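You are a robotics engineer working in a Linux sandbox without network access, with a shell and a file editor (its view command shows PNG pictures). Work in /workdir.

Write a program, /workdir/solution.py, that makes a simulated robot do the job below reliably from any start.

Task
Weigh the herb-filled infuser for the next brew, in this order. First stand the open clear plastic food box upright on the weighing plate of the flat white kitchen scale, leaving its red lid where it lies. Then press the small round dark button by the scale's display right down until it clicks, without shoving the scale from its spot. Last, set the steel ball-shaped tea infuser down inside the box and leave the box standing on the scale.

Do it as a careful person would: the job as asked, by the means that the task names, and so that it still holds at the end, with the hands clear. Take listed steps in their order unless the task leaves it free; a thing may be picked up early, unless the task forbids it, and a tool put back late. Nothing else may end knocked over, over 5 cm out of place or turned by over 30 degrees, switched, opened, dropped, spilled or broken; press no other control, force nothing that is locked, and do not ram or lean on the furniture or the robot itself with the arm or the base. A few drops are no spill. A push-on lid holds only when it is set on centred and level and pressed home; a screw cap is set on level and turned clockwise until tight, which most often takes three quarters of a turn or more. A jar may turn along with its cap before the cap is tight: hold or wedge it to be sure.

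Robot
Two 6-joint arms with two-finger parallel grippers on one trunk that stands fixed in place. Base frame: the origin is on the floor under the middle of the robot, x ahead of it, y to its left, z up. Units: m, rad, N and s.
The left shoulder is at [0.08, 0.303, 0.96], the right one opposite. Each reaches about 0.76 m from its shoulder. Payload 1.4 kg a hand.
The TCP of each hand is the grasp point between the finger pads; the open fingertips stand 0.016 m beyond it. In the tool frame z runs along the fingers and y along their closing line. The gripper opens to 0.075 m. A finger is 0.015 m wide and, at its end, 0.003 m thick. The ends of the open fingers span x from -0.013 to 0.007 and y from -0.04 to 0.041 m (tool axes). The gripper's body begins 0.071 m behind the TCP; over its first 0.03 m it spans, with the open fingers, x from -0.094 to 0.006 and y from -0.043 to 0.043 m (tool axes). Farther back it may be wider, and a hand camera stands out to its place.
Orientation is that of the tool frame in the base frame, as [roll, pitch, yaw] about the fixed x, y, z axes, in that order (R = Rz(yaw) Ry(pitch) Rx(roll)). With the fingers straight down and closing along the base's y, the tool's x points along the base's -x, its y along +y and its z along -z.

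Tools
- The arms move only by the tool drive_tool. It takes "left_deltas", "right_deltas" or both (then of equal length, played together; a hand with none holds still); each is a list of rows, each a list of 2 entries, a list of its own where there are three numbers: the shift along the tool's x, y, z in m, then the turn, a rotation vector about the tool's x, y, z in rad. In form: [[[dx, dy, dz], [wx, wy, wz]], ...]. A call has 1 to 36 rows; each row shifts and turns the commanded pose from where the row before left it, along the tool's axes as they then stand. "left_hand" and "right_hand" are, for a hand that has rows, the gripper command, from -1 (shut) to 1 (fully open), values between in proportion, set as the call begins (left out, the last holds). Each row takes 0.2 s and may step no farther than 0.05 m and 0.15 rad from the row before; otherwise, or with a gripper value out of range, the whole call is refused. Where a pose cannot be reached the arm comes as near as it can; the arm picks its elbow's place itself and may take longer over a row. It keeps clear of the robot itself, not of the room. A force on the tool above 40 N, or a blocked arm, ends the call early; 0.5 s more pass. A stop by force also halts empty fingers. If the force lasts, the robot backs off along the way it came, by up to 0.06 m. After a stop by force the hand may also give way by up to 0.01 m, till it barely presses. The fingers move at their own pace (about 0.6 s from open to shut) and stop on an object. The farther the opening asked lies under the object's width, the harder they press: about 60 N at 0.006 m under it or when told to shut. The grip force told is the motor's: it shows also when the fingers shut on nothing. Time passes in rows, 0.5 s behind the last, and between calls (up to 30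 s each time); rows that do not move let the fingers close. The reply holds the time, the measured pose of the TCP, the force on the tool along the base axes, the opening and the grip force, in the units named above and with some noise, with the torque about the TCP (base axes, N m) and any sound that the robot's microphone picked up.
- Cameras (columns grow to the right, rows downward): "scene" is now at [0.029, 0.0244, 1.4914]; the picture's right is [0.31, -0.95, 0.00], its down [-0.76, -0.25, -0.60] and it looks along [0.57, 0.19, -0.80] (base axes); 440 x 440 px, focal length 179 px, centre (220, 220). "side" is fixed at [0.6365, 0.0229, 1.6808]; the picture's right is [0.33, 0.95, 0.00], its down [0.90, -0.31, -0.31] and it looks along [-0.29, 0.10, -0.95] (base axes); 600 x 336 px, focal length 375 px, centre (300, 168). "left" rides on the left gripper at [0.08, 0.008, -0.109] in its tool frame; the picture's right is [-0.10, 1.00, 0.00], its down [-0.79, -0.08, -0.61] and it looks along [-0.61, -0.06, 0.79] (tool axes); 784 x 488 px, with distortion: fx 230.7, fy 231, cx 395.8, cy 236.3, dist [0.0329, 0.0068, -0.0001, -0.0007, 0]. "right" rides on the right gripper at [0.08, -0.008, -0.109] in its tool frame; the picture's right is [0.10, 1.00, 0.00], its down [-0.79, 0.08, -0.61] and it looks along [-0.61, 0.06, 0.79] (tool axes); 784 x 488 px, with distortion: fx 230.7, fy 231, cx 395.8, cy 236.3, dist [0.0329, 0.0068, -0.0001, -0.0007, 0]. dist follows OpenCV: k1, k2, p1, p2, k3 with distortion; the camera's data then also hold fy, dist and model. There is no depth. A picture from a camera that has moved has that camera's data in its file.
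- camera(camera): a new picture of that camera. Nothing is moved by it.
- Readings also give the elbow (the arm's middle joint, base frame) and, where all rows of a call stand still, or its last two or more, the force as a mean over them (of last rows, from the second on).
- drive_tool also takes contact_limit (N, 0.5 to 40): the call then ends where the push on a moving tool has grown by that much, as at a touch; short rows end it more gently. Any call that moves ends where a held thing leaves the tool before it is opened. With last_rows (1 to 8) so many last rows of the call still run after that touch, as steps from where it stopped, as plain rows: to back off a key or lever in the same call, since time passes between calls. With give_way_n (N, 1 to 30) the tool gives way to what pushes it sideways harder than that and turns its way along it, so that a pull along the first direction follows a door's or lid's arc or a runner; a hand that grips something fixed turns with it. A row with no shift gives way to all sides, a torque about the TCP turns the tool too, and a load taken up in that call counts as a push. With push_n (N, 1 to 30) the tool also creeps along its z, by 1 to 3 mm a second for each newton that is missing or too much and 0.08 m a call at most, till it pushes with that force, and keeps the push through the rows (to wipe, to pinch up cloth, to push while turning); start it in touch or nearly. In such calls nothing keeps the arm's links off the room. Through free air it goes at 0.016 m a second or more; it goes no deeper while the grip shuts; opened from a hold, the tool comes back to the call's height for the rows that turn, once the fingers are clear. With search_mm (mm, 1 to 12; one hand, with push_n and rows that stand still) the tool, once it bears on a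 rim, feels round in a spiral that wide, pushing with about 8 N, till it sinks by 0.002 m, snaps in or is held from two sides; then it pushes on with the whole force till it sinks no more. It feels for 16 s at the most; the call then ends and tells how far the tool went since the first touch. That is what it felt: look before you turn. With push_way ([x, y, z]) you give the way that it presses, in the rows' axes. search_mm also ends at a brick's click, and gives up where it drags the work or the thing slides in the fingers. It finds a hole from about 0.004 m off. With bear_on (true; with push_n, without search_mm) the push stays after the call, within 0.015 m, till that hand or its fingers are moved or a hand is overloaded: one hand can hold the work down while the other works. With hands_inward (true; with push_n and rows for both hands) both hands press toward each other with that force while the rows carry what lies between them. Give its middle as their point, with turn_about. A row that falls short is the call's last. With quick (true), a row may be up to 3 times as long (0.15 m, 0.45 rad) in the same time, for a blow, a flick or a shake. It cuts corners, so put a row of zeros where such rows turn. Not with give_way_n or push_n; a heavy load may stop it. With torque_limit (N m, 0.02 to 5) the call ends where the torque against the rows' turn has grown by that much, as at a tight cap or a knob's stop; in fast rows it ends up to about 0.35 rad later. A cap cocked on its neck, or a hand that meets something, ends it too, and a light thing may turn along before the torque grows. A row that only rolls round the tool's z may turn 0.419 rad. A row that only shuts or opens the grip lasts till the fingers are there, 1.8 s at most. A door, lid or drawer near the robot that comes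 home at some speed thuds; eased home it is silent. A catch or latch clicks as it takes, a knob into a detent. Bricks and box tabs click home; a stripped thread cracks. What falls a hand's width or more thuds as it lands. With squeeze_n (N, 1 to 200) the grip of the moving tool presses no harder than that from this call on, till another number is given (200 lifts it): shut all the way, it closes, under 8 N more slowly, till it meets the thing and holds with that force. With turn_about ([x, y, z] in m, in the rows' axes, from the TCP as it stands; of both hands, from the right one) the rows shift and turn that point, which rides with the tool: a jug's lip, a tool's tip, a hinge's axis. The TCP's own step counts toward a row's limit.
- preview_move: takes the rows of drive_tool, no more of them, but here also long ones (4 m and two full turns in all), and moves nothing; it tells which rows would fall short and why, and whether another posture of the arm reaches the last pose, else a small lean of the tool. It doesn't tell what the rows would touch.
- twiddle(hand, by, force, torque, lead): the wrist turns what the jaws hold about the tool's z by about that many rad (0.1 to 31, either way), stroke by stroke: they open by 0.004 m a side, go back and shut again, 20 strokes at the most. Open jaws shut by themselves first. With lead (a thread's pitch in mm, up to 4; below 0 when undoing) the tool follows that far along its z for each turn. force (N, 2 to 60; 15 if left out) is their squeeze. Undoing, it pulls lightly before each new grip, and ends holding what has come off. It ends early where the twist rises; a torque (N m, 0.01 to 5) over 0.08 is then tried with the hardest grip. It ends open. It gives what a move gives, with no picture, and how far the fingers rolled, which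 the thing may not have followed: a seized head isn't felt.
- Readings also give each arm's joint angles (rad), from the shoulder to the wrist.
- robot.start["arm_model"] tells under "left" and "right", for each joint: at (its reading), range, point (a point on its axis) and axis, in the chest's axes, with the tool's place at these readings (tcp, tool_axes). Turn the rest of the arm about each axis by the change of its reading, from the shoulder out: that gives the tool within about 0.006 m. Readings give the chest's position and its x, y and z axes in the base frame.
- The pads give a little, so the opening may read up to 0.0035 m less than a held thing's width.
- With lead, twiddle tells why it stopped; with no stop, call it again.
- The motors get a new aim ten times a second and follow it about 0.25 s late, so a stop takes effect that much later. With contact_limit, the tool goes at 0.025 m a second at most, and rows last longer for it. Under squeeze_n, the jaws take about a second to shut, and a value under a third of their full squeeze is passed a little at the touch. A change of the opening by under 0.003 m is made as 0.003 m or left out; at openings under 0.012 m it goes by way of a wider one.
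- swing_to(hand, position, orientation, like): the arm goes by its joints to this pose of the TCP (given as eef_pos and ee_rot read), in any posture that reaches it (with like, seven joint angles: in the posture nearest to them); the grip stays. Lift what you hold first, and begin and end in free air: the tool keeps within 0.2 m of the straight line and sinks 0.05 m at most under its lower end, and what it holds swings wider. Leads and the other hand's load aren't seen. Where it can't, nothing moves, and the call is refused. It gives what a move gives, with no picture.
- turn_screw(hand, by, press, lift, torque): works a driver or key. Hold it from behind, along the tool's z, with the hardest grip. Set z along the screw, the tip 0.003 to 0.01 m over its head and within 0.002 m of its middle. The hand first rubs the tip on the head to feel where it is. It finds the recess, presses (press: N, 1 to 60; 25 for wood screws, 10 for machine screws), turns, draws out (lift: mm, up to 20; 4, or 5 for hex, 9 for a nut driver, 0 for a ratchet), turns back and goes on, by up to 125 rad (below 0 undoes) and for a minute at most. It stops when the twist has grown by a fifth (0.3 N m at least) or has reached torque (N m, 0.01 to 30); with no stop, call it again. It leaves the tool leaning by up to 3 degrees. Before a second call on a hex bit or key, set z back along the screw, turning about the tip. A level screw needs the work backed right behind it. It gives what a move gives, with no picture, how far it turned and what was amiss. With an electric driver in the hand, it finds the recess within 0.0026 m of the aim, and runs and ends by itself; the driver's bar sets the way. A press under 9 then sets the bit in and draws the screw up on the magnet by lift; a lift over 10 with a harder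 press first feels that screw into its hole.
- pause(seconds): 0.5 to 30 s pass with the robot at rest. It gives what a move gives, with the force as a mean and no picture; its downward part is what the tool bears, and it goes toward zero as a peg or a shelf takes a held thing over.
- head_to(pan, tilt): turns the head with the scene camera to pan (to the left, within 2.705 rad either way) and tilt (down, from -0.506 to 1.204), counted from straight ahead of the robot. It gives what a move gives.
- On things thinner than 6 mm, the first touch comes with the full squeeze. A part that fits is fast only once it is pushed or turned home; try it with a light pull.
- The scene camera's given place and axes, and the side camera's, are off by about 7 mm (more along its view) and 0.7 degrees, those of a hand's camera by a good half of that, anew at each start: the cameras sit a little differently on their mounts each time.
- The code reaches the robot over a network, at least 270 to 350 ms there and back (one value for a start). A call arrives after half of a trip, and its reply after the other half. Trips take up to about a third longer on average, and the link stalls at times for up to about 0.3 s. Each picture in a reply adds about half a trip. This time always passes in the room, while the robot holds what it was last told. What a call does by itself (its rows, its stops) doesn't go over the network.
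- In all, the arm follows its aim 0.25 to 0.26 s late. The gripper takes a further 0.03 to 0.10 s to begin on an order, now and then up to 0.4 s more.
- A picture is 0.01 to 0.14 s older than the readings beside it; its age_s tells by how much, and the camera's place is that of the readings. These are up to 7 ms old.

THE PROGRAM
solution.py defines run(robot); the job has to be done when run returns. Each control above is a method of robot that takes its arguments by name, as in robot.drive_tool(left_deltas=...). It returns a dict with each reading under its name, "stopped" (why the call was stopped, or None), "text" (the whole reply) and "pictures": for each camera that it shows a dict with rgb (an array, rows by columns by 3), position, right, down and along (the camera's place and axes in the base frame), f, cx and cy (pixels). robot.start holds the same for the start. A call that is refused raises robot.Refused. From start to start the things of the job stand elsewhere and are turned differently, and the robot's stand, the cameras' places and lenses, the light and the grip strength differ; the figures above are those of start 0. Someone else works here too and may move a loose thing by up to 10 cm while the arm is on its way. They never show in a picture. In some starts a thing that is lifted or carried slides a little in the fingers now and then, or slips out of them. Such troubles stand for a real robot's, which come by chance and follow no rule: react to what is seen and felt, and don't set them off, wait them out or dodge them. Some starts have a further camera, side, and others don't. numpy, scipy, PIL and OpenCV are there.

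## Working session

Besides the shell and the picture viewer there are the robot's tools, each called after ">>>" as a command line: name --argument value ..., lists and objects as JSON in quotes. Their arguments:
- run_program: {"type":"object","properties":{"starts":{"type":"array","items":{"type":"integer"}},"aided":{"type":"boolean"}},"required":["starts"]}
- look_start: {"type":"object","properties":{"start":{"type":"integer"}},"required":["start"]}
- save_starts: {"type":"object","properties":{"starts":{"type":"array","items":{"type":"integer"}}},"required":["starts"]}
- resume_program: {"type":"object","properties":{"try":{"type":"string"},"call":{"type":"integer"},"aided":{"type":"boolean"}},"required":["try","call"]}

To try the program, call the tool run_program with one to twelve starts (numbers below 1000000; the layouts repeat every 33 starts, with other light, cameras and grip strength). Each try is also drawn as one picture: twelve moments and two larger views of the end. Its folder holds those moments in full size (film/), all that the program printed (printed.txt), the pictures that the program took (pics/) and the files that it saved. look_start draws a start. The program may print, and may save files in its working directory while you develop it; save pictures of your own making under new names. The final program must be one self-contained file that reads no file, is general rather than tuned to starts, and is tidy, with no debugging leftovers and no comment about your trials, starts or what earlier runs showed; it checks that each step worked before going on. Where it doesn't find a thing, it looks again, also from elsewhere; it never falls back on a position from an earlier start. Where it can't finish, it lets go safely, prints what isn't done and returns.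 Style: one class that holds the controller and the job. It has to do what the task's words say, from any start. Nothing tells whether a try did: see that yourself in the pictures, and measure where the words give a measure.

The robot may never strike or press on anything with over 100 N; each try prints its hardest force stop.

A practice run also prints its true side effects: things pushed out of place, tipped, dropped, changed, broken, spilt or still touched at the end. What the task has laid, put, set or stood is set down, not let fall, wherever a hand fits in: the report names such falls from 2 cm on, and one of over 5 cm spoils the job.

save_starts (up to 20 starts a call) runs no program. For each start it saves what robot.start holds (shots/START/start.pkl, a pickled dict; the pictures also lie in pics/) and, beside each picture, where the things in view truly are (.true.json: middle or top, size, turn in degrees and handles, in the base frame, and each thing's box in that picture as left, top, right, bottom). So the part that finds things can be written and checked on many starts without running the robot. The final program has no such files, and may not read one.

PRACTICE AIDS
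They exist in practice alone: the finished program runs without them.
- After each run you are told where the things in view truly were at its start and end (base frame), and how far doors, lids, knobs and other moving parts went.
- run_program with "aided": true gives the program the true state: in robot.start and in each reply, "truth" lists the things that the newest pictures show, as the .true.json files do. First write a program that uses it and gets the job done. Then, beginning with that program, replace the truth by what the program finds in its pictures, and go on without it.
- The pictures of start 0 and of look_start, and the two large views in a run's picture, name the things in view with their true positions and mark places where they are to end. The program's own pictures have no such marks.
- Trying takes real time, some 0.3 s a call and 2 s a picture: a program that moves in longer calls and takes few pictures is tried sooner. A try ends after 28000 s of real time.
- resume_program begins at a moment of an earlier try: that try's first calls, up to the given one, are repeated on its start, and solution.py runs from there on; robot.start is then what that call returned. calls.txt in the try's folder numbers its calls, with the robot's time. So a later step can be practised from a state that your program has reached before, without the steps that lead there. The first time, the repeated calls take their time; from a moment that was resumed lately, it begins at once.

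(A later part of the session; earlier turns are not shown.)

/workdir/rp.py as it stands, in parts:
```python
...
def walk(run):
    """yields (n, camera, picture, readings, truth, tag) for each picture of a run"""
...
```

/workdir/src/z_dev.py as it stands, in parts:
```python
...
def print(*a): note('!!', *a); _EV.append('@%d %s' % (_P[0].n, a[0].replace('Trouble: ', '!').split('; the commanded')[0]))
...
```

```bash
cd /workdir && cat src/p3_find.py
```

```text
# ---------------------------------------------------------------- finding the things

def body(*rings):
    return np.vstack([ring(outline, height) for outline, height in rings])


def disc(radius):
    return radius, radius, radius


BOX_BODIES = [body((BOX_RIM, 0.06), (BOX_RIM, 0.055)), body((BOX_WAIST, 0.056), (BOX_FOOT, 0.004), (BOX_SOLE, 0.0))]
SCALE_BODY = body((SCALE_OUTLINE, -0.0005), (SCALE_OUTLINE, -0.003))
BUTTON_BODY = body((disc(BUTTON_RADIUS), -0.0005), (disc(BUTTON_RADIUS), -0.003))
# The ball's lower half mirrors the cloth; what shows is its bright cap.
BALL_CAP = body((disc(0.019), 0.026), (disc(0.014), 0.035), (disc(0.014), 0.021))


def on_scale(scale, place):
    """The spot of a place that is given in the scale's own frame."""
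    return np.append(stand(np.append(place, 0), scale, 0)[:2], scale[2])


def brightness(view):
    """How pale the cloth is in a picture, and how pale white is."""
    pixels = project(view, map_points(0.01, COUNTER, (0.95, 0.38, 0.5, -0.5)))
    colours = sample(view.rgb, pixels)[sample(view.free, pixels) > 0.99]
    if len(colours) < 100:
        colours = view.rgb.reshape(-1, 3)
    cloth = np.percentile(colours.min(1), 35)
    return cloth, max(np.percentile(colours.min(1), 98), WHITE_TO_CLOTH * np.median(colours.max(1)), cloth + 60)


def against_background(view, scale):
    """The view with an image (contrast) in which clear plastic and steel stand out bright: by
    being paler than the cloth, or darker than the scale's white top.  It runs from 0 to
    about 1.  The scale's edge and its display and button count as not seen."""
    cloth, white = brightness(view)
    contrast, free = (view.pale - cloth) / (white - cloth), view.free.copy()
    border = 0.003 + 1 / pixels_per_metre(view, upright(scale, SCALE_TOP)[0])
    top = covered(view, SCALE_OUTLINE, scale, SCALE_TOP, -border)
    free[covered(view, SCALE_OUTLINE, scale, SCALE_TOP, border) & ~top] = 0
    free[covered(view, PANEL_OUTLINE, on_scale(scale, PANEL), SCALE_TOP, border - 0.003)] = 0
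    if (free[top] > 0).any():
        contrast[top] = 2 * (1 - view.pale[top] / np.percentile(view.pale[top & (free > 0)], 85))
    return SimpleNamespace(**{**vars(view), 'contrast': contrast.astype(np.float32), 'free': free})


def likely_spots(view, image, outline, height, allowed, count, least=0.2):
    """The spots where an outline, level at that height, best holds the image's bright
    part and has a dark band round it; allowed tells where on the counter to search."""
    cell = 0.006
    points = map_points(cell, height)
    top = from_above(view, np.dstack([image * view.free, view.free]), cell, height)
    half = int((np.hypot(*outline[:2]) + 0.02) / cell)
    x, y = -cell * np.mgrid[-half:half + 1, -half:half + 1]
    headings = [0.0] if outline[0] == outline[1] else np.arange(18) * np.pi / 18
    scores = []
    for heading in headings:
        out = beyond(outline, x * np.cos(heading) + y * np.sin(heading), y * np.cos(heading) - x * np.sin(heading))
        means = []
        for part in (out < -0.003, (out > 0.005) & (out < 0.02)):
            total = cv2.filter2D(top, -1, (part / part.sum()).astype(np.float32), borderType=cv2.BORDER_CONSTANT)
            means.append((total[..., 0] / np.maximum(total[..., 1], 0.05), total[..., 1]))
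        (inside, seen), (round_it, _) = means
        scores.append((inside - round_it) * np.minimum(1, seen / 0.7) * allowed(points))
    scores = np.array(scores)
    spots = []
    for _ in range(count):
        k, i, j = np.unravel_index(scores.argmax(), scores.shape)
        if scores[k, i, j] < least:
            break
        spots.append(np.array([*points[i, j, :2], headings[k]]))
        scores[:, np.linalg.norm(points - points[i, j], axis=-1) < max(outline[0], 0.03)] = 0
    return spots


def fit_thing(view, image, bodies, pose, doubt, loose, least_step, ceiling=np.inf):
    """Fits the pose of a thing that lies within doubt of the given one.  Loose, from 0 to 1,
    tells how far its height and lean are in doubt too."""
    reach = doubt * pixels_per_metre(view, placed(np.vstack(bodies), *pose).mean(0))
    spread = [2 * doubt, 2 * doubt, 0.01 * loose, 0.1 * loose, 0.1 * loose, 0.3]
    return fit_outline(view, image, bodies, pose, spread, reach, least_step, ceiling)


def within_reach(points):
    x, y = points[..., 0], np.abs(points[..., 1])
    return (np.hypot(x - BASE[0], y - BASE[1]) < 0.76) & (y < 0.55)


def best_fit(fits, least_match, least_seen):
    """The pose of the best fit that is good enough, or None."""
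    fits = [fit for fit in fits if fit.match >= least_match and fit.seen >= least_seen]
    return max(fits, key=lambda fit: fit.match * fit.seen ** 0.3).pose if fits else None


def refind_scale(view, pose, loose=0.0):
    """The pose of the scale's top, near the given one."""
    return best_fit([fit_thing(view, view.pale, [SCALE_BODY], pose, 0.012, loose, 20)], 0.6, 0.15)


def locate_by_scale(view, scale):
    """The camera pose at which the scale in a picture lies at its known spot."""
    known = upright(scale, SCALE_TOP)
    found = refind_scale(view, known, 0.3)
    return found and joined(joined(known, inverse(found)), (view.position, view.axes))


def find_scale(view):
    """The scale's spot, heading away from the display."""
    cloth, white = brightness(view)
    image = np.clip(((view.pale - cloth) / (white - cloth) - 0.5) / 0.2, 0, 1).astype(np.float32)
    for spot in likely_spots(view, image, SCALE_OUTLINE, SCALE_TOP, within_reach, 2):
        pose = refind_scale(view, upright(spot, SCALE_TOP))
        if pose is not None:
            ends = [spot_of(pose), spot_of(pose) + [0, 0, np.pi]]
            panels = [view.pale[covered(view, PANEL_OUTLINE, on_scale(end, PANEL), SCALE_TOP, -0.004) & (view.free > 0)]
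                      for end in ends]
            if min(map(len, panels)) >= 10:
                return ends[np.argmin([np.percentile(panel, 10) for panel in panels])]
    return None


def refind_button(view, pose):
    """The pose of the button's top, near the given one."""
    fit = fit_thing(view, -view.pale, [BUTTON_BODY], pose, 0.006, 0.0, 25)
    found = best_fit([fit], 0.75, 0.4)
    return found and (found[0], pose[1])


def resting(spot, scale):
    """The pose in which the box rests at a spot: on the cloth, on the scale or across its edge."""
    sole = loop(BOX_SOLE)
    ground = np.where(outside(SCALE_OUTLINE, scale, stand(sole, spot, 0)) < -0.005, SCALE_TOP, COUNTER)
    along, across, height = linprog([0, 0, 1], -(sole + UP), -ground, bounds=(None, None)).x
    position, axes = upright(spot, height)
    return position, axes @ spin([across, -along, 0])


def fit_box(view, pose, doubt, loose=0.0):
    return fit_thing(view, view.contrast, BOX_BODIES, pose, doubt, loose, 0.05, 0.62)


def refind_box(view, scale, pose, loose):
    """The box's pose, near the given one.  Against the white scale less of its outline shows."""
    view = against_background(view, scale)
    fits = [fit_box(view, (pose[0] + along * pose[1][:, 0], pose[1]), doubt, loose)
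            for along, doubt in ((0.0, 0.005), (0.0, 0.012), (-0.025, 0.012), (0.025, 0.012))]
    return best_fit(fits, 0.55 if outside(SCALE_OUTLINE, scale, pose[0]) < 0 else 0.7, 0.2)


def edged_spot(view, scale, middle):
    """The spot, within a few cm of a given one, where the box's outline best meets edges."""
    offsets = block([[-0.04, -0.04, 0.0], [0.04, 0.04, 0.0]], 15)[::15]
    height = resting(middle, scale)[0][2]
    span = 0.005 * pixels_per_metre(view, upright(middle, height)[0]) + 0.5
    best = (0.0, middle)
    for heading in np.arange(18) * np.pi / 18:
        spot = np.append(middle[:2], heading)
        bodies = [stand(part, spot, height) for part in BOX_BODIES]
        mix, _, normals = outline_samples(view, bodies)
        if len(mix):
            pixels = project(view, mix @ np.vstack(bodies) + offsets[:, None])
            inner, outer = pixels - span * normals, pixels + span * normals
            step = np.clip(sample(view.contrast, inner) - sample(view.contrast, outer), -0.15, 0.15)
            scores = (step * sample(view.free, inner) * sample(view.free, outer)).mean(1)
            best = max(best, (scores.max(), spot + offsets[scores.argmax()]), key=lambda entry: entry[0])
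    return best[1]


def film_share(view, pose):
    """How much of the box's silhouette at this pose looks like clear plastic."""
    without = SimpleNamespace(**{**vars(view), 'free': view.free.copy()})
    hide(without, placed(BOX_BODIES[1], *pose), 0)
    inside = view.contrast[view.free > without.free]
    return np.mean((inside > 0.07) & (inside < 0.65)) if len(inside) else 0.0


def find_box(view, scale, expected):
    """The pose of the box.  The pose where it is expected, if any, is tried first."""
    def best_of(spots, least_match):
        fits = [fit_box(view, resting(spot, scale), 0.008) for spot in spots]
        fits = [fit_box(view, resting(spot_of(fit.pose), scale), 0.005) for fit in fits]
        return best_fit([fit for fit in fits if film_share(view, fit.pose) > 0.65], least_match, 0.2)

    view = against_background(view, scale)
    known = [] if expected is None else [spot_of(expected)]
    film = np.interp(view.contrast, [0.08, 0.28, 0.6, 0.8], [0, 1, 1, 0]).astype(np.float32)
    middles = likely_spots(view, film, BOX_RIM, COUNTER + 0.8 * BOX_HEIGHT, within_reach, 3) + [on_scale(scale, PLATE)]
    return best_of(known, 0.85) or best_of(known + [edged_spot(view, scale, middle) for middle in middles], 0.7)


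def blots_on_scale(view, scale):
    """An image of where the scale's top is much darker or brighter than round about."""
    density = pixels_per_metre(view, upright(scale, SCALE_TOP)[0])
    top = covered(view, SCALE_OUTLINE, scale, SCALE_TOP, -0.006 - 2 / density) & (view.free > 0)
    level = np.where(top, view.pale, np.median(view.pale[top]) if top.any() else 0).astype(np.uint8)
    round_about = cv2.medianBlur(level, 2 * min(round(0.04 * density), 60) + 1)
    return np.clip((np.abs((level + 1.0) / (round_about + 1.0) - 1) - 0.08) / 0.22, 0, 1).astype(np.float32) * top


def find_ball(view, scale, box, near=None):
    """The infuser's pose, anywhere or near a given one.  On the scale, in the box or not,
    it is a dark disc with a highlight; on the cloth, a bright cap."""
    def allowed(points):
        return within_reach(points) if near is None else np.linalg.norm((points - near[0])[..., :2], axis=-1) < 0.02

    def over_scale(points):
        return allowed(points) & (outside(SCALE_OUTLINE, scale, points) < -0.005)

    def over_cloth(points):
        return allowed(points) & (outside(SCALE_OUTLINE, scale, points) > 0.015)

    view = against_background(view, scale)
    for spot in likely_spots(view, blots_on_scale(view, scale), disc(BALL_RADIUS), SCALE_TOP + 0.022, over_scale, 1, 0.42):
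        return upright(spot, SCALE_TOP)
    if box is not None:
        hide(view, placed(np.vstack(BOX_BODIES), *box), 1)
    bright, smooth = np.clip((view.contrast - 0.1) / 0.4, 0, 1), cv2.GaussianBlur(view.pale, (0, 0), 0.8)
    for spot in likely_spots(view, bright, disc(0.016), COUNTER + 0.028, over_cloth, 3, 0.4):
        pose = best_fit([fit_thing(view, smooth, [BALL_CAP], upright(spot, COUNTER), 0.008, 0.0, 10)], 0.4, 0.5)
        if pose is not None:
            return pose[0], np.eye(3)
    return None


def find_fingertips(view, opening):
    """In a view whose frame is the tool, how far off their nominal place the fingertips are seen."""
    fingers = [finger_points(opening, side, FINGER[:3]) for side in (1, -1)]
    shade = cv2.GaussianBlur(2.5 * view.rgb.max(2) - 1.5 * view.pale, (0, 0), 0.7)
    fit = fit_outline(view, -np.minimum(shade, 160), fingers, (np.zeros(3), np.eye(3)), [0.005] * 3 + [0] * 3, 12, 8,
                      wanted=1.0 * (np.vstack(fingers)[:, 2] > FINGER[2, 0]))
    return fit.pose[0] if fit.match > 0.7 else None


def find_lid(view):
    """The red lid's spot."""
    redness = view.rgb[..., 0] - view.rgb[..., 1]
    red = np.clip((redness / np.percentile(redness, 99.8) - 0.6) / 0.25, 0, 1).astype(np.float32)
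    spots = likely_spots(view, red, LID_OUTLINE, COUNTER + LID_HEIGHT, lambda points: np.abs(points[..., 1]) < 0.5, 1)
    return spots[0] if spots else None
```

```bash
cd /workdir && cat src/p4_plan.py
```

```text
# ---------------------------------------------------------------- planning
# Costs count about 1 for a small drawback; a plan over HOPELESS is not tried.

def choices(**ranges):
    """Every combination of the given values, as flat arrays by name."""
    grids = np.meshgrid(*ranges.values(), indexing='ij')
    return SimpleNamespace(**{name: grid.ravel() for name, grid in zip(ranges, grids)})


def picked(table, rows):
    """Some rows of a table of arrays."""
    return SimpleNamespace(**{name: column[rows] for name, column in vars(table).items()})


def degrees(first, last, step):
    return np.radians(np.arange(first, last + step / 2, step))


def lack(value, wanted):
    """By how many mm a margin falls short of the wanted one."""
    return 1000 * np.maximum(wanted - value, 0)


def obstacles(scene, without=None):
    """What stands on the counter, as (outline, spot, top)."""
    things = {}
    if scene.scale is not None:
        things['scale'] = SCALE_OUTLINE, scene.scale, BUTTON_TOP
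    if scene.lid is not None:
        things['lid'] = np.add(LID_OUTLINE, 0.012), scene.lid, COUNTER + LID_HEIGHT
    if scene.box is not None:
        things['box'] = BOX_RIM, spot_of(scene.box), placed(BOX_BODIES[0], *scene.box)[:, 2].max()
    if scene.ball is not None:
        things['infuser'] = disc(BALL_RADIUS), spot_of(scene.ball), scene.ball[0][2] + BALL_HEIGHT
    return [thing for name, thing in things.items() if name != without]


def clear_heights(position, axes, points, things, clearance):
    """For each pose, the lowest height of the TCP at which the tool's points pass over everything."""
    points = placed(points, position, axes)
    ground = np.full(points.shape[:-1], COUNTER)
    for outline, spot, top in things:
        ground[(outside(outline, spot, points) < 0.025) & (ground < top)] = top
    return position[:, 2] + (ground - points[..., 2]).max(1) + clearance


def crowding(position, axes, opening, things):
    """The cost of poses at which the hand comes close to things or its body to the counter."""
    points = placed(hand_points(opening), position, axes)
    gap = points[..., FINGER_POINTS:, 2].min(-1) - COUNTER - 0.003
    for outline, spot, top in things:
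        gap = np.minimum(gap, np.maximum(outside(outline, spot, points), points[..., 2] - top).min(-1))
    return 0.1 * lack(gap, 0.018) + lack(gap, 0.006)


def strain(arm, position, axes):
    """The cost of poses near the end of an arm's range, there or on the way down to them,
    and of those from which its camera looks out too flat."""
    margin = np.minimum(reach_margin(arm, position, axes), reach_margin(arm, position + 0.07 * UP, axes))
    flat = np.maximum(axes[..., 2, 2] + np.cos(0.65), 0)
    return 0.04 * lack(margin, 0.035) + 0.5 * lack(margin, 0.014) + 6 * flat


def plan_reach(arm, target, point, opening, things, tilt):
    """The best pose that brings a point of the tool to a target from above, with about that tilt."""
    options = choices(aside=degrees(-100, 100, 10), tilt=degrees(0, 50, 2.5))
    axes = pointing(bearing(arm.hand, target) + options.aside, options.tilt)
    position = target - axes @ point
    cost = (2 * np.abs(options.tilt - tilt) + 0.5 * np.abs(options.aside)
            + crowding(position, axes, opening, things) + strain(arm, position, axes))
    k = cost.argmin()
    return SimpleNamespace(hand=arm.hand, pose=(position[k], axes[k]), cost=cost[k])


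def plan_ball_grip(arm, foot, things):
    return plan_reach(arm, foot + BALL_HEIGHT / 2 * UP, BALL_IN_HAND, FULL_OPENING, things, 0.3)


def ball_entries(options):
    """Adds to ways of holding the ball over the box's floor their TCP pose, in the box's
    frame, and their cost."""
    axes = pointing(options.heading, options.tilt, options.roll)
    middle = np.stack([options.x, options.y, BOX_FLOOR + BALL_HEIGHT / 2 + options.drop], -1)
    position = middle - axes @ BALL_IN_HAND
    points = placed(hand_points(BALL_GRIP.opening), position, axes)
    fingers, rest = points[:, :FINGER_POINTS], points[:, FINGER_POINTS:]
    astride = np.maximum(-beyond(BOX_MOUTH, fingers[..., 0], fingers[..., 1]), fingers[..., 2] - BOX_HEIGHT)
    gap = np.min([gap_to_box(points).min(1), astride.min(1) + 0.004, fingers[..., 2].min(1) - BOX_FLOOR,
                  rest[..., 2].min(1) - 0.008, -beyond(BOX_FOOT, options.x, options.y) - BALL_RADIUS + 0.001], 0)
    cost = (100 * options.drop + 0.3 * lack(-options.drop, -0.014) + lack(-options.drop, -0.035)
            + 0.15 * lack(gap, 0.007) + lack(gap, 0.004) + 0.2 * np.abs(options.roll) + 10 * np.abs(options.x))
    return SimpleNamespace(**{**vars(options), 'position': position, 'axes': axes, 'cost': cost})


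def ball_entry_table():
    """A coarse grid of ball entries, each as low as it can well be."""
    drops = [0.0, 0.005, 0.01, 0.014, 0.018, 0.024, 0.032]
    options = choices(heading=degrees(0, 345, 15), tilt=degrees(15, 65, 5), roll=degrees(-45, 45, 15),
                      x=[-0.025, 0.0, 0.025], y=[-0.008, 0.0, 0.008], drop=drops)
    parts = np.array_split(np.arange(len(options.x)), 100)
    costs = np.concatenate([ball_entries(picked(options, part)).cost for part in parts]).reshape(-1, len(drops))
    rows = len(drops) * np.arange(len(costs)) + costs.argmin(1)
    return ball_entries(picked(options, rows[costs.min(1) < np.where(options.tilt[rows] > 0.75, 10, 1.5)]))


def entry_costs(arm, entries, box):
    return entries.cost + strain(arm, *joined(box, (entries.position, entries.axes)))


def plan_ball_entry(arm, entries, box):
    """The best pose at which to let the ball go in the box."""
    steps = dict(heading=0.13, tilt=0.045, roll=0.13, x=0.008, y=0.003, drop=0.0025)
    for part in (1.0, 0.5, 0.25):
        best = vars(picked(entries, entry_costs(arm, entries, box).argmin()))
        options = choices(**{name: best[name] + part * step * np.array([-1, 0, 1]) for name, step in steps.items()})
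        entries = ball_entries(picked(options, options.drop >= 0))
    costs = entry_costs(arm, entries, box)
    best = picked(entries, costs.argmin())
    return SimpleNamespace(pose=joined(box, (best.position, best.axes)), entries=entries, cost=costs.min())


def free_places(scene, outline, headings):
    """Spots between the arms where a thing could be put down on bare cloth with room round it."""
    mask = cv2.blur(scene.cloth[0.006][1], (3, 3))
    options = choices(x=np.arange(0.42, 0.63, 0.035), y=np.arange(-0.24, 0.25, 0.04), heading=headings)
    spots = []
    for spot in np.transpose([options.x, options.y, options.heading]):
        round_it = stand(loop(np.add(outline, 0.02)), spot, COUNTER)
        cells = ((np.array([MAP[0], MAP[2]]) - round_it[:, :2]) / 0.006).astype(int)
        gap = min(outside(other, place, round_it).min() for other, place, _ in obstacles(scene))
        if mask[tuple(cells.T)].mean() > 0.93 and gap > 0.015:
            spots.append(spot)
    return spots


def plan_ball_move(arms, scene, entries):
    """Which hand takes the ball how, and where it lets go: in the box (with the entries
    near the chosen one), or else where the other hand can take over."""
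    things = obstacles(scene, 'infuser')
    picks = {hand: plan_ball_grip(arm, scene.ball[0], things) for hand, arm in arms.items()}
    ends = {hand: plan_ball_entry(arm, entries, scene.box) for hand, arm in arms.items()}
    plans = [SimpleNamespace(hand=hand, pick=picks[hand].pose, end=ends[hand].pose, entries=ends[hand].entries,
                             cost=picks[hand].cost + ends[hand].cost) for hand in arms]
    if min(plan.cost for plan in plans) > HANDOVER:
        for spot in free_places(scene, disc(BALL_RADIUS + 0.01), [0.0]):
            there = {hand: plan_ball_grip(arm, upright(spot, COUNTER)[0], things) for hand, arm in arms.items()}
            onward = HANDOVER + min(there[hand].cost + ends[hand].cost for hand in arms)
            plans += [SimpleNamespace(hand=hand, pick=picks[hand].pose, end=there[hand].pose, entries=None,
                                      cost=picks[hand].cost + there[hand].cost + onward) for hand in arms]
    return min(plans, key=lambda plan: plan.cost)


def box_grips():
    """Pinches of the box's wall: their TCP pose, in the box's frame, and their cost."""
    options = choices(wall=np.arange(4), facing=[1, -1], along=[-0.03, -0.02, -0.01, 0.0, 0.01], tilt=degrees(0, 55, 5))
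    normal = options.wall * np.pi / 2
    short = options.wall % 2 == 0
    out = np.where(short, BOX_MOUTH[0], BOX_MOUTH[1]) + 0.001
    position = np.stack([out, options.facing * options.along, np.full_like(out, BOX_HEIGHT - BOX_GRIP_DEPTH)], -1)
    position = (turn('z', normal) @ position[..., None])[..., 0]
    axes = turn('z', normal) @ turn('y', BOX_DRAFT) @ pointing(options.facing * np.pi / 2, options.tilt)
    points = placed(hand_points(BOX_GRIP.opening), position, axes)
    gap = np.minimum(gap_to_box(points).min(1), points[..., 2].min(1) - 0.015)
    pinched = placed(hand_points(0.0)[:FINGER_POINTS], position, axes)
    sideways = np.abs(np.where(short[:, None], pinched[..., 1], pinched[..., 0]))
    straight = np.where(short, BOX_RIM[1], BOX_RIM[0]) - BOX_RIM[2]
    curved = np.where(pinched[..., 2] < BOX_HEIGHT, sideways, 0).max(1) - straight
    cost = (1.5 * short + 30 * np.abs(options.along) + 0.6 * np.abs(options.tilt - 0.25)
            + 0.3 * lack(gap, 0.006) + 0.3 * lack(-curved, -0.003))
    return picked(SimpleNamespace(position=position, axes=axes, cost=cost), cost < 4)


def on_plate(box, scale):
    """Whether the box stands upright and well within the weighing plate."""
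    x, y, height = relative_to(on_scale(scale, PLATE), SCALE_TOP, box[0])
    return np.hypot(x, y) < 0.046 and abs(height) < 0.004 and lean_of(box) < 0.03


def plate_goals(arms, scene, entries):
    """Poses for the box on the weighing plate, with a cost that favours the plate's middle,
    room by the button and an easy way in for the ball."""
    middle, button = on_scale(scene.scale, PLATE), upright(on_scale(scene.scale, BUTTON), BUTTON_TOP)[0]
    fetch = dict.fromkeys(arms, 0.0)
    if scene.ball is not None:
        fetch = {hand: plan_ball_grip(arm, scene.ball[0], []).cost for hand, arm in arms.items()}
    fetch = {hand: min(cost, min(fetch.values()) + HANDOVER + 1) for hand, cost in fetch.items()}
    goals = []
    for back in (0.0, 0.012, 0.024, 0.034):
        for way in degrees(-50, 50, 25) if back else [0.0]:
            for heading in degrees(0, 170, 10):
                spot = np.array([middle[0] - back * np.cos(way), middle[1] - back * np.sin(way), heading])
                sole = relative_to(scene.scale, 0, stand(ring(BOX_SOLE, 0), spot, 0))[:, :2] - PLATE
                overhang = (np.abs(sole) - PLATE_HALF).max()
                room = outside(BOX_RIM, spot, button)
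                cost = (min(fetch[hand] + entry_costs(arm, entries, upright(spot, SCALE_TOP)).min()
                            for hand, arm in arms.items())
                        + 30 * back + 1500 * back ** 2 + 0.15 * lack(-overhang, -0.003)
                        + 0.04 * lack(room, 0.045) + 0.5 * lack(room, 0.025))
                goals += [(upright(spot + [0, 0, half], SCALE_TOP), cost) for half in (0.0, np.pi)]
    return goals


def carry_way(hand, start, end, count=12):
    """TCP poses on the straight way between two, turning the way that keeps the wrist unwound."""
    def wound(pose):
        outward = bearing(hand, pose[0])
        return outward + wrap(np.arctan2(pose[1][1, 1], pose[1][0, 1]) - np.pi / 2 - outward)

    angle = wound(end) - wound(start)
    rest = spin_of(start[1].T @ turn('z', -angle) @ end[1])
    part = np.linspace(0, 1, count)
    return np.linspace(start[0], end[0], count), turn('z', part * angle) @ start[1] @ spin(part[:, None] * rest)


def plan_box_move(arms, scene, entries):
    """Which hand takes the box how, and where it stands it: on the plate, or else where
    the other hand can take over."""
    grips, things = box_grips(), obstacles(scene, 'box')
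    tool = grips.position, grips.axes

    def costs(arm, goals):
        return np.array([cost + strain(arm, *joined(pose, tool)) for pose, cost in goals])

    goals = plate_goals(arms, scene, entries)
    onward = {hand: grips.cost + costs(arm, goals).min(0) for hand, arm in arms.items()}
    for spot in free_places(scene, BOX_RIM, degrees(0, 330, 30)):
        poses = joined(upright(spot, COUNTER), tool)
        cost = min((onward[hand] + strain(arm, *poses)).min() for hand, arm in arms.items())
        goals.append((upright(spot, COUNTER), cost + HANDOVER))
    picks = joined(scene.box, tool)
    first = grips.cost + crowding(*picks, BOX_GRIP.opening, things)
    total = np.array([first + strain(arm, *picks) + costs(arm, goals) for arm in arms.values()])
    for index in np.argsort(total, axis=None)[:300]:
        a, g, k = np.unravel_index(index, total.shape)
        arm, goal, grip = list(arms.values())[a], goals[g][0], (tool[0][k], tool[1][k])
        way = carry_way(arm.hand, raised(joined(scene.box, grip), 0.04), raised(joined(goal, grip), 0.03))
        if reach_margin(arm, *way).min() > 0.006:
            return SimpleNamespace(hand=arm.hand, grip=grip, goal=goal, cost=total[a, g, k])
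    return SimpleNamespace(cost=np.inf)
```

>>> run_program --starts '[105,39,52,45,66,67,68,69,70,71,73,74]' --aided true

```text
start 105: the program ran to its end; ended at 168 s after 89 calls; force stops 0; side effects: none; picture: runs/018_start105/film.png
truly, at the start (base frame, m): food box middle [0.564, 0.318, 0.732], turned 100.0 degrees; kitchen scale pan top [0.697, 0.031, 0.72], turned -65.0 degrees; kitchen scale tare button middle [0.627, -0.064, 0.721], slid to -0.0 (shut 0.0, open 0.002); steel tea infuser middle [0.375, -0.124, 0.72], turned -89.0 degrees; kitchen scale middle [0.681, 0.023, 0.711], turned -65.0 degrees
truly, at the end (base frame, m): food box middle [0.675, 0.016, 0.75], turned 130.0 degrees; kitchen scale pan top [0.697, 0.031, 0.72], turned -65.0 degrees; kitchen scale tare button middle [0.627, -0.064, 0.721], slid to -0.0 (shut 0.0, open 0.002); steel tea infuser middle [0.697, -0.003, 0.743], turned -36.0 degrees; kitchen scale middle [0.681, 0.023, 0.711], turned -65.0 degrees
truly, parts that move: kitchen scale tare button slides from 0 (shut) to 2 (open) mm: -0 at the start, -0 to 2 on the way, -0 at the end; second counter drawer slides from 0 (shut) to 415 (open) mm: 0 at the start, 0 to 0 on the way, 0 at the end; third counter drawer slides from 0 (shut) to 415 (open) mm: 0 at the start, 0 to 0 on the way, 0 at the end; left stock cupboard door turns from 0 (shut) to 108 (open) degrees: 0 at the start, 0 to 0 on the way, 0 at the end
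calls 89 t 168 cpu 15 | BOX-l c8, BALL-l c3, unloc@75

start 39: the program ran to its end; ended at 168 s after 89 calls; force stops 0; side effects: none; picture: runs/018_start39/film.png
truly, at the start (base frame, m): food box middle [0.564, 0.318, 0.732], turned 100.0 degrees; kitchen scale pan top [0.697, 0.031, 0.72], turned -65.0 degrees; kitchen scale tare button middle [0.627, -0.064, 0.721], slid to -0.0 (shut 0.0, open 0.002); steel tea infuser middle [0.375, -0.124, 0.72], turned -89.0 degrees; kitchen scale middle [0.681, 0.023, 0.711], turned -65.0 degrees
truly, at the end (base frame, m): food box middle [0.664, 0.03, 0.75], turned 131.0 degrees; kitchen scale pan top [0.697, 0.031, 0.72], turned -65.0 degrees; kitchen scale tare button middle [0.627, -0.064, 0.721], slid to -0.0 (shut 0.0, open 0.002); steel tea infuser middle [0.685, 0.01, 0.743], turned -40.0 degrees; kitchen scale middle [0.681, 0.023, 0.711], turned -65.0 degrees
truly, parts that move: kitchen scale tare button slides from 0 (shut) to 2 (open) mm: -0 at the start, -0 to 2 on the way, -0 at the end; second counter drawer slides from 0 (shut) to 415 (open) mm: 0 at the start, 0 to 0 on the way, 0 at the end; third counter drawer slides from 0 (shut) to 415 (open) mm: 0 at the start, 0 to 0 on the way, 0 at the end; left stock cupboard door turns from 0 (shut) to 108 (open) degrees: 0 at the start, 0 to 0 on the way, 0 at the end
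calls 89 t 168 cpu 16 | unloc@8, BOX-l c10, BALL-l c3

start 52: the program ran to its end; ended at 162 s after 88 calls; force stops 0; side effects: none; picture: runs/018_start52/film.png
truly, at the start (base frame, m): food box middle [0.448, 0.309, 0.732], turned -52.0 degrees; kitchen scale pan top [0.551, 0.027, 0.72], turned -86.0 degrees; kitchen scale tare button middle [0.451, -0.035, 0.721], slid to -0.0 (shut 0.0, open 0.002); steel tea infuser middle [0.577, -0.252, 0.72], turned -133.0 degrees; kitchen scale middle [0.533, 0.026, 0.711], turned -86.0 degrees
truly, at the end (base frame, m): food box middle [0.555, 0.028, 0.75], turned -60.0 degrees; kitchen scale pan top [0.551, 0.027, 0.72], turned -86.0 degrees; kitchen scale tare button middle [0.451, -0.035, 0.721], slid to -0.0 (shut 0.0, open 0.002); steel tea infuser middle [0.566, 0.035, 0.745], turned -109.0 degrees; kitchen scale middle [0.533, 0.026, 0.711], turned -86.0 degrees
truly, parts that move: kitchen scale tare button slides from 0 (shut) to 2 (open) mm: -0 at the start, -0 to 2 on the way, -0 at the end; top counter drawer slides from 0 (shut) to 415 (open) mm: 0 at the start, 0 to 0 on the way, 0 at the end; second counter drawer slides from 0 (shut) to 415 (open) mm: 0 at the start, 0 to 0 on the way, 0 at the end; left stock cupboard door turns from 0 (shut) to 108 (open) degrees: 0 at the start, 0 to 0 on the way, 0 at the end; right stock cupboard door turns from 0 (shut) to 108 (open) degrees: 0 at the start, 0 to 0 on the way, 0 at the end
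calls 88 t 161 cpu 15 | BOX-l c0, BALL-r c0

start 45: the program ran to its end; ended at 168 s after 86 calls; force stops 0; side effects: none; picture: runs/018_start45/film.png
truly, at the start (base frame, m): food box middle [0.491, 0.258, 0.732], turned 94.0 degrees; kitchen scale pan top [0.617, 0.016, 0.72], turned -90.0 degrees; kitchen scale tare button middle [0.513, -0.039, 0.721], slid to -0.0 (shut 0.0, open 0.002); steel tea infuser middle [0.468, -0.122, 0.72], turned -147.0 degrees; kitchen scale middle [0.599, 0.016, 0.711], turned -90.0 degrees; blue bottle cap middle [0.455, 0.924, 0.862], turned -70.0 degrees; barrel plug middle [0.543, 0.768, 0.707], turned -65.0 degrees; water bottle middle [0.455, 0.924, 0.783], turned -70.0 degrees
truly, at the end (base frame, m): food box middle [0.609, 0.021, 0.75], turned 121.0 degrees; kitchen scale pan top [0.617, 0.016, 0.72], turned -90.0 degrees; kitchen scale tare button middle [0.513, -0.039, 0.721], slid to -0.0 (shut 0.0, open 0.002); steel tea infuser middle [0.62, 0.022, 0.742], turned -90.0 degrees; kitchen scale middle [0.599, 0.016, 0.711], turned -90.0 degrees
truly, parts that move: kitchen scale tare button slides from 0 (shut) to 2 (open) mm: -0 at the start, -0 to 2 on the way, -0 at the end; second counter drawer slides from 0 (shut) to 415 (open) mm: 0 at the start, 0 to 0 on the way, 0 at the end; left stock cupboard door turns from 0 (shut) to 108 (open) degrees: 0 at the start, 0 to 0 on the way, 0 at the end
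calls 86 t 168 cpu 15 | BOX-l c3, BALL-l c1

start 66: the program ran to its end; ended at 164 s after 91 calls; force stops 0; side effects: none; picture: runs/018_start66/film.png
truly, at the start (base frame, m): food box middle [0.44, 0.355, 0.732], turned 49.0 degrees; kitchen scale pan top [0.512, 0.068, 0.72], turned -92.0 degrees; kitchen scale tare button middle [0.406, 0.017, 0.721], slid to -0.0 (shut 0.0, open 0.002); steel tea infuser middle [0.584, -0.088, 0.72], turned -127.0 degrees; kitchen scale middle [0.494, 0.069, 0.711], turned -92.0 degrees; blue bottle cap middle [0.456, 0.974, 0.862], turned -70.0 degrees
truly, at the end (base frame, m): food box middle [0.512, 0.067, 0.75], turned -41.0 degrees; kitchen scale pan top [0.512, 0.068, 0.72], turned -92.0 degrees; kitchen scale tare button middle [0.406, 0.017, 0.721], slid to -0.0 (shut 0.0, open 0.002); steel tea infuser middle [0.515, 0.069, 0.743], turned -113.0 degrees; kitchen scale middle [0.494, 0.069, 0.711], turned -92.0 degrees
truly, parts that move: kitchen scale tare button slides from 0 (shut) to 2 (open) mm: -0 at the start, -0 to 2 on the way, -0 at the end; top counter drawer slides from 0 (shut) to 415 (open) mm: 0 at the start, 0 to 0 on the way, 0 at the end; second counter drawer slides from 0 (shut) to 415 (open) mm: 0 at the start, 0 to 0 on the way, 0 at the end; left stock cupboard door turns from 0 (shut) to 108 (open) degrees: 0 at the start, 0 to 0 on the way, 0 at the end
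calls 91 t 164 cpu 15 | BOX-l c0, BALL-r c0

start 67: the program ran to its end; ended at 160 s after 85 calls; force stops 0; side effects: none; picture: runs/018_start67/film.png
truly, at the start (base frame, m): food box middle [0.574, 0.214, 0.732], turned 5.0 degrees; kitchen scale pan top [0.615, 0.038, 0.72], turned -72.0 degrees; kitchen scale tare button middle [0.533, -0.046, 0.721], slid to -0.0 (shut 0.0, open 0.002); steel tea infuser middle [0.418, -0.147, 0.72], turned -129.0 degrees; kitchen scale middle [0.598, 0.033, 0.711], turned -72.0 degrees
truly, at the end (base frame, m): food box middle [0.605, 0.034, 0.75], turned -60.0 degrees; kitchen scale pan top [0.615, 0.038, 0.72], turned -72.0 degrees; kitchen scale tare button middle [0.533, -0.046, 0.721], slid to -0.0 (shut 0.0, open 0.002); steel tea infuser middle [0.617, 0.037, 0.743], turned -67.0 degrees; kitchen scale middle [0.598, 0.033, 0.711], turned -72.0 degrees
truly, parts that move: kitchen scale tare button slides from 0 (shut) to 2 (open) mm: -0 at the start, -0 to 2 on the way, -0 at the end; left stock cupboard door turns from 0 (shut) to 108 (open) degrees: 0 at the start, 0 to 0 on the way, 0 at the end
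calls 85 t 159 cpu 15 | BOX-l c2, BALL-l c1

start 68: the program ran to its end; ended at 180 s after 99 calls; force stops 0; side effects: none; picture: runs/018_start68/film.png
truly, at the start (base frame, m): food box middle [0.46, 0.292, 0.732], turned 106.0 degrees; kitchen scale pan top [0.577, 0.022, 0.72], turned -66.0 degrees; kitchen scale tare button middle [0.505, -0.07, 0.721], slid to -0.0 (shut 0.0, open 0.002); steel tea infuser middle [0.63, -0.257, 0.72], turned -126.0 degrees; kitchen scale middle [0.561, 0.015, 0.711], turned -66.0 degrees
truly, at the end (base frame, m): food box middle [0.581, 0.02, 0.75], turned 109.0 degrees; kitchen scale pan top [0.577, 0.022, 0.72], turned -66.0 degrees; kitchen scale tare button middle [0.505, -0.07, 0.721], slid to -0.0 (shut 0.0, open 0.002); steel tea infuser middle [0.586, 0.024, 0.743], turned -116.0 degrees; kitchen scale middle [0.561, 0.015, 0.711], turned -66.0 degrees
truly, parts that move: kitchen scale tare button slides from 0 (shut) to 2 (open) mm: -0 at the start, -0 to 2 on the way, -0 at the end; second counter drawer slides from 0 (shut) to 415 (open) mm: 0 at the start, 0 to 0 on the way, 0 at the end; left stock cupboard door turns from 0 (shut) to 108 (open) degrees: 0 at the start, 0 to 0 on the way, 0 at the end
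calls 99 t 179 cpu 16 | BOX-l c1, BALL-r c1, miss-ball@61, @61 !the infuser is not where it was seen., BALL-r c2

start 69: the program ran to its end; ended at 158 s after 85 calls; force stops 0; side effects: none; picture: runs/018_start69/film.png
truly, at the start (base frame, m): food box middle [0.641, 0.235, 0.732], turned -151.0 degrees; kitchen scale pan top [0.593, -0.105, 0.72], turned -79.0 degrees; kitchen scale tare button middle [0.502, -0.179, 0.721], slid to -0.0 (shut 0.0, open 0.002); steel tea infuser middle [0.632, -0.336, 0.72], turned -171.0 degrees; kitchen scale middle [0.575, -0.108, 0.711], turned -79.0 degrees
truly, at the end (base frame, m): food box middle [0.588, -0.096, 0.75], turned 149.0 degrees; kitchen scale pan top [0.593, -0.105, 0.72], turned -79.0 degrees; kitchen scale tare button middle [0.502, -0.179, 0.721], slid to -0.0 (shut 0.0, open 0.002); steel tea infuser middle [0.592, -0.089, 0.742], turned -119.0 degrees; kitchen scale middle [0.575, -0.108, 0.711], turned -79.0 degrees
truly, parts that move: kitchen scale tare button slides from 0 (shut) to 2 (open) mm: -0 at the start, -0 to 2 on the way, -0 at the end; top counter drawer slides from 0 (shut) to 415 (open) mm: 0 at the start, 0 to 0 on the way, 0 at the end; second counter drawer slides from 0 (shut) to 415 (open) mm: 0 at the start, 0 to 0 on the way, 0 at the end; third counter drawer slides from 0 (shut) to 415 (open) mm: 0 at the start, 0 to 0 on the way, 0 at the end; left stock cupboard door turns from 0 (shut) to 108 (open) degrees: 0 at the start, 0 to 0 on the way, 0 at the end; right stock cupboard door turns from 0 (shut) to 108 (open) degrees: 0 at the start, 0 to 0 on the way, 0 at the end
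calls 85 t 157 cpu 15 | BOX-l c3, BALL-r c0

start 70: the program ran to its end; ended at 169 s after 96 calls; force stops 0; side effects: none; picture: runs/018_start70/film.png
truly, at the start (base frame, m): food box middle [0.594, 0.335, 0.732], turned -158.0 degrees; kitchen scale pan top [0.531, -0.012, 0.72], turned -50.0 degrees; kitchen scale tare button middle [0.486, -0.12, 0.721], slid to -0.0 (shut 0.0, open 0.002); steel tea infuser middle [0.471, -0.268, 0.72], turned 69.0 degrees; kitchen scale middle [0.517, -0.023, 0.711], turned -50.0 degrees
truly, at the end (base frame, m): food box middle [0.537, -0.011, 0.75], turned 170.0 degrees; kitchen scale pan top [0.531, -0.012, 0.72], turned -50.0 degrees; kitchen scale tare button middle [0.486, -0.12, 0.721], slid to -0.0 (shut 0.0, open 0.002); steel tea infuser middle [0.537, 0.0, 0.742], turned 178.0 degrees; kitchen scale middle [0.517, -0.023, 0.711], turned -50.0 degrees
truly, parts that move: kitchen scale tare button slides from 0 (shut) to 2 (open) mm: -0 at the start, -0 to 2 on the way, -0 at the end; top counter drawer slides from 0 (shut) to 415 (open) mm: 0 at the start, 0 to 0 on the way, 0 at the end; second counter drawer slides from 0 (shut) to 415 (open) mm: 0 at the start, 0 to 0 on the way, 0 at the end; third counter drawer slides from 0 (shut) to 415 (open) mm: 0 at the start, 0 to 0 on the way, 0 at the end; left stock cupboard door turns from 0 (shut) to 108 (open) degrees: 0 at the start, 0 to 0 on the way, 0 at the end
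calls 96 t 169 cpu 18 | BOX-l c0, BALL-r c0, miss-ball@61, @61 !the infuser is not where it was seen., BALL-r c0, miss-ball@66

start 71: the program ran to its end; ended at 157 s after 88 calls; force stops 0; side effects: none; picture: runs/018_start71/film.png
truly, at the start (base frame, m): food box middle [0.476, 0.39, 0.732], turned -145.0 degrees; kitchen scale pan top [0.509, 0.081, 0.72], turned -106.0 degrees; kitchen scale tare button middle [0.394, 0.057, 0.721], slid to -0.0 (shut 0.0, open 0.002); steel tea infuser middle [0.469, -0.15, 0.72], turned 43.0 degrees; kitchen scale middle [0.492, 0.086, 0.711], turned -106.0 degrees; blue bottle cap middle [0.456, 0.974, 0.862], turned -70.0 degrees
truly, at the end (base frame, m): food box middle [0.511, 0.082, 0.75], turned 139.0 degrees; kitchen scale pan top [0.509, 0.081, 0.72], turned -106.0 degrees; kitchen scale tare button middle [0.394, 0.057, 0.721], slid to -0.0 (shut 0.0, open 0.002); steel tea infuser middle [0.517, 0.09, 0.743], turned 70.0 degrees; kitchen scale middle [0.492, 0.086, 0.711], turned -106.0 degrees
truly, parts that move: kitchen scale tare button slides from 0 (shut) to 2 (open) mm: -0 at the start, -0 to 2 on the way, -0 at the end; top counter drawer slides from 0 (shut) to 415 (open) mm: 0 at the start, 0 to 0 on the way, 0 at the end; second counter drawer slides from 0 (shut) to 415 (open) mm: 0 at the start, 0 to 0 on the way, 0 at the end; third counter drawer slides from 0 (shut) to 415 (open) mm: 0 at the start, 0 to 0 on the way, 0 at the end; left stock cupboard door turns from 0 (shut) to 108 (open) degrees: 0 at the start, 0 to 0 on the way, 0 at the end
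calls 88 t 156 cpu 15 | BOX-l c0, BALL-r c0

start 73: the program ran to its end; ended at 166 s after 89 calls; force stops 0; side effects: none; picture: runs/018_start73/film.png
truly, at the start (base frame, m): food box middle [0.414, 0.236, 0.732], turned -121.0 degrees; kitchen scale pan top [0.514, -0.031, 0.72], turned -79.0 degrees; kitchen scale tare button middle [0.422, -0.104, 0.721], slid to -0.0 (shut 0.0, open 0.002); steel tea infuser middle [0.63, -0.282, 0.72], turned 166.0 degrees; kitchen scale middle [0.496, -0.034, 0.711], turned -79.0 degrees
truly, at the end (base frame, m): food box middle [0.512, -0.032, 0.75], turned 99.0 degrees; kitchen scale pan top [0.514, -0.031, 0.72], turned -79.0 degrees; kitchen scale tare button middle [0.422, -0.104, 0.721], slid to -0.0 (shut 0.0, open 0.002); steel tea infuser middle [0.501, -0.033, 0.742], turned 166.0 degrees; kitchen scale middle [0.496, -0.034, 0.711], turned -79.0 degrees
truly, parts that move: kitchen scale tare button slides from 0 (shut) to 2 (open) mm: -0 at the start, -0 to 2 on the way, -0 at the end; second counter drawer slides from 0 (shut) to 415 (open) mm: 0 at the start, 0 to 0 on the way, 0 at the end; left stock cupboard door turns from 0 (shut) to 108 (open) degrees: 0 at the start, 0 to 0 on the way, 0 at the end
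calls 89 t 165 cpu 14 | BOX-l c0, unloc@32, unloc@37, BALL-r c0

start 74: the program ran to its end; ended at 166 s after 91 calls; force stops 0; side effects: none; picture: runs/018_start74/film.png
truly, at the start (base frame, m): food box middle [0.603, 0.186, 0.732], turned 75.0 degrees; kitchen scale pan top [0.568, -0.019, 0.72], turned -98.0 degrees; kitchen scale tare button middle [0.457, -0.059, 0.721], slid to -0.0 (shut 0.0, open 0.002); steel tea infuser middle [0.521, -0.222, 0.72], turned 64.0 degrees; kitchen scale middle [0.55, -0.016, 0.711], turned -98.0 degrees; blue bottle cap middle [0.506, 0.874, 0.862], turned -70.0 degrees; barrel plug middle [0.594, 0.718, 0.707], turned -65.0 degrees; water bottle middle [0.506, 0.874, 0.783], turned -70.0 degrees
truly, at the end (base frame, m): food box middle [0.569, -0.017, 0.75], turned -30.0 degrees; kitchen scale pan top [0.568, -0.019, 0.72], turned -98.0 degrees; kitchen scale tare button middle [0.457, -0.059, 0.721], slid to -0.0 (shut 0.0, open 0.002); steel tea infuser middle [0.57, -0.006, 0.742], turned 114.0 degrees; kitchen scale middle [0.55, -0.016, 0.711], turned -98.0 degrees
truly, parts that move: kitchen scale tare button slides from 0 (shut) to 2 (open) mm: -0 at the start, -0 to 2 on the way, -0 at the end; top counter drawer slides from 0 (shut) to 415 (open) mm: 0 at the start, 0 to 0 on the way, 0 at the end; second counter drawer slides from 0 (shut) to 415 (open) mm: 0 at the start, 0 to 0 on the way, 0 at the end; left stock cupboard door turns from 0 (shut) to 108 (open) degrees: 0 at the start, 0 to 0 on the way, 0 at the end
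calls 91 t 165 cpu 15 | BOX-l c1, BALL-r c0
```

```bash
cd /workdir && python3 - <<'E'
import ast,re
src=open('final.py').read()
t=ast.parse(src)
names=[]
for n in t.body:
    if isinstance(n,(ast.FunctionDef,ast.ClassDef)):
        names.append(n.name)
        if isinstance(n,ast.ClassDef):
            names+=[m.name for m in n.body if isinstance(m,ast.FunctionDef)]
    elif isinstance(n,ast.Assign):
        for tg in n.targets:
            names+=[x.id for x in ast.walk(tg) if isinstance(x,ast.Name)]
for n in names:
    c=len(re.findall(r'\b'+n+r'\b',src))
    if c<2: print('unused',n)
for i,l in enumerate(src.split('\n'),1):
    if len(l)>120: print(i,len(l),l)
E
python3 -m pyflakes final.py 2>&1 | head; ls runs | grep 018
```

```text
unused __init__
unused run
748 123     for spot in likely_spots(view, blots_on_scale(view, scale), disc(BALL_RADIUS), SCALE_TOP + 0.022, over_scale, 1, 0.42):
1149 121         poses = [true_pose(arm, joints) for joints in np.linspace(*ends, int(np.abs(ends[1] - ends[0]).max() / 0.1) + 2)]
1175 121         fingers = [finger_points(arm.opening, side, FINGER[k:k + 2]) for side in (1, -1) for k in range(len(FINGER) - 1)]
1381 121         pick = self.home_in(arm, 'infuser', scene.ball, lambda view, ball: find_ball(view, scene.scale, scene.box, ball),
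python3.13: No module named pyflakes
018_start105
018_start39
018_start45
018_start52
018_start66
018_start67
018_start68
018_start69
018_start70
018_start71
018_start73
018_start74
```

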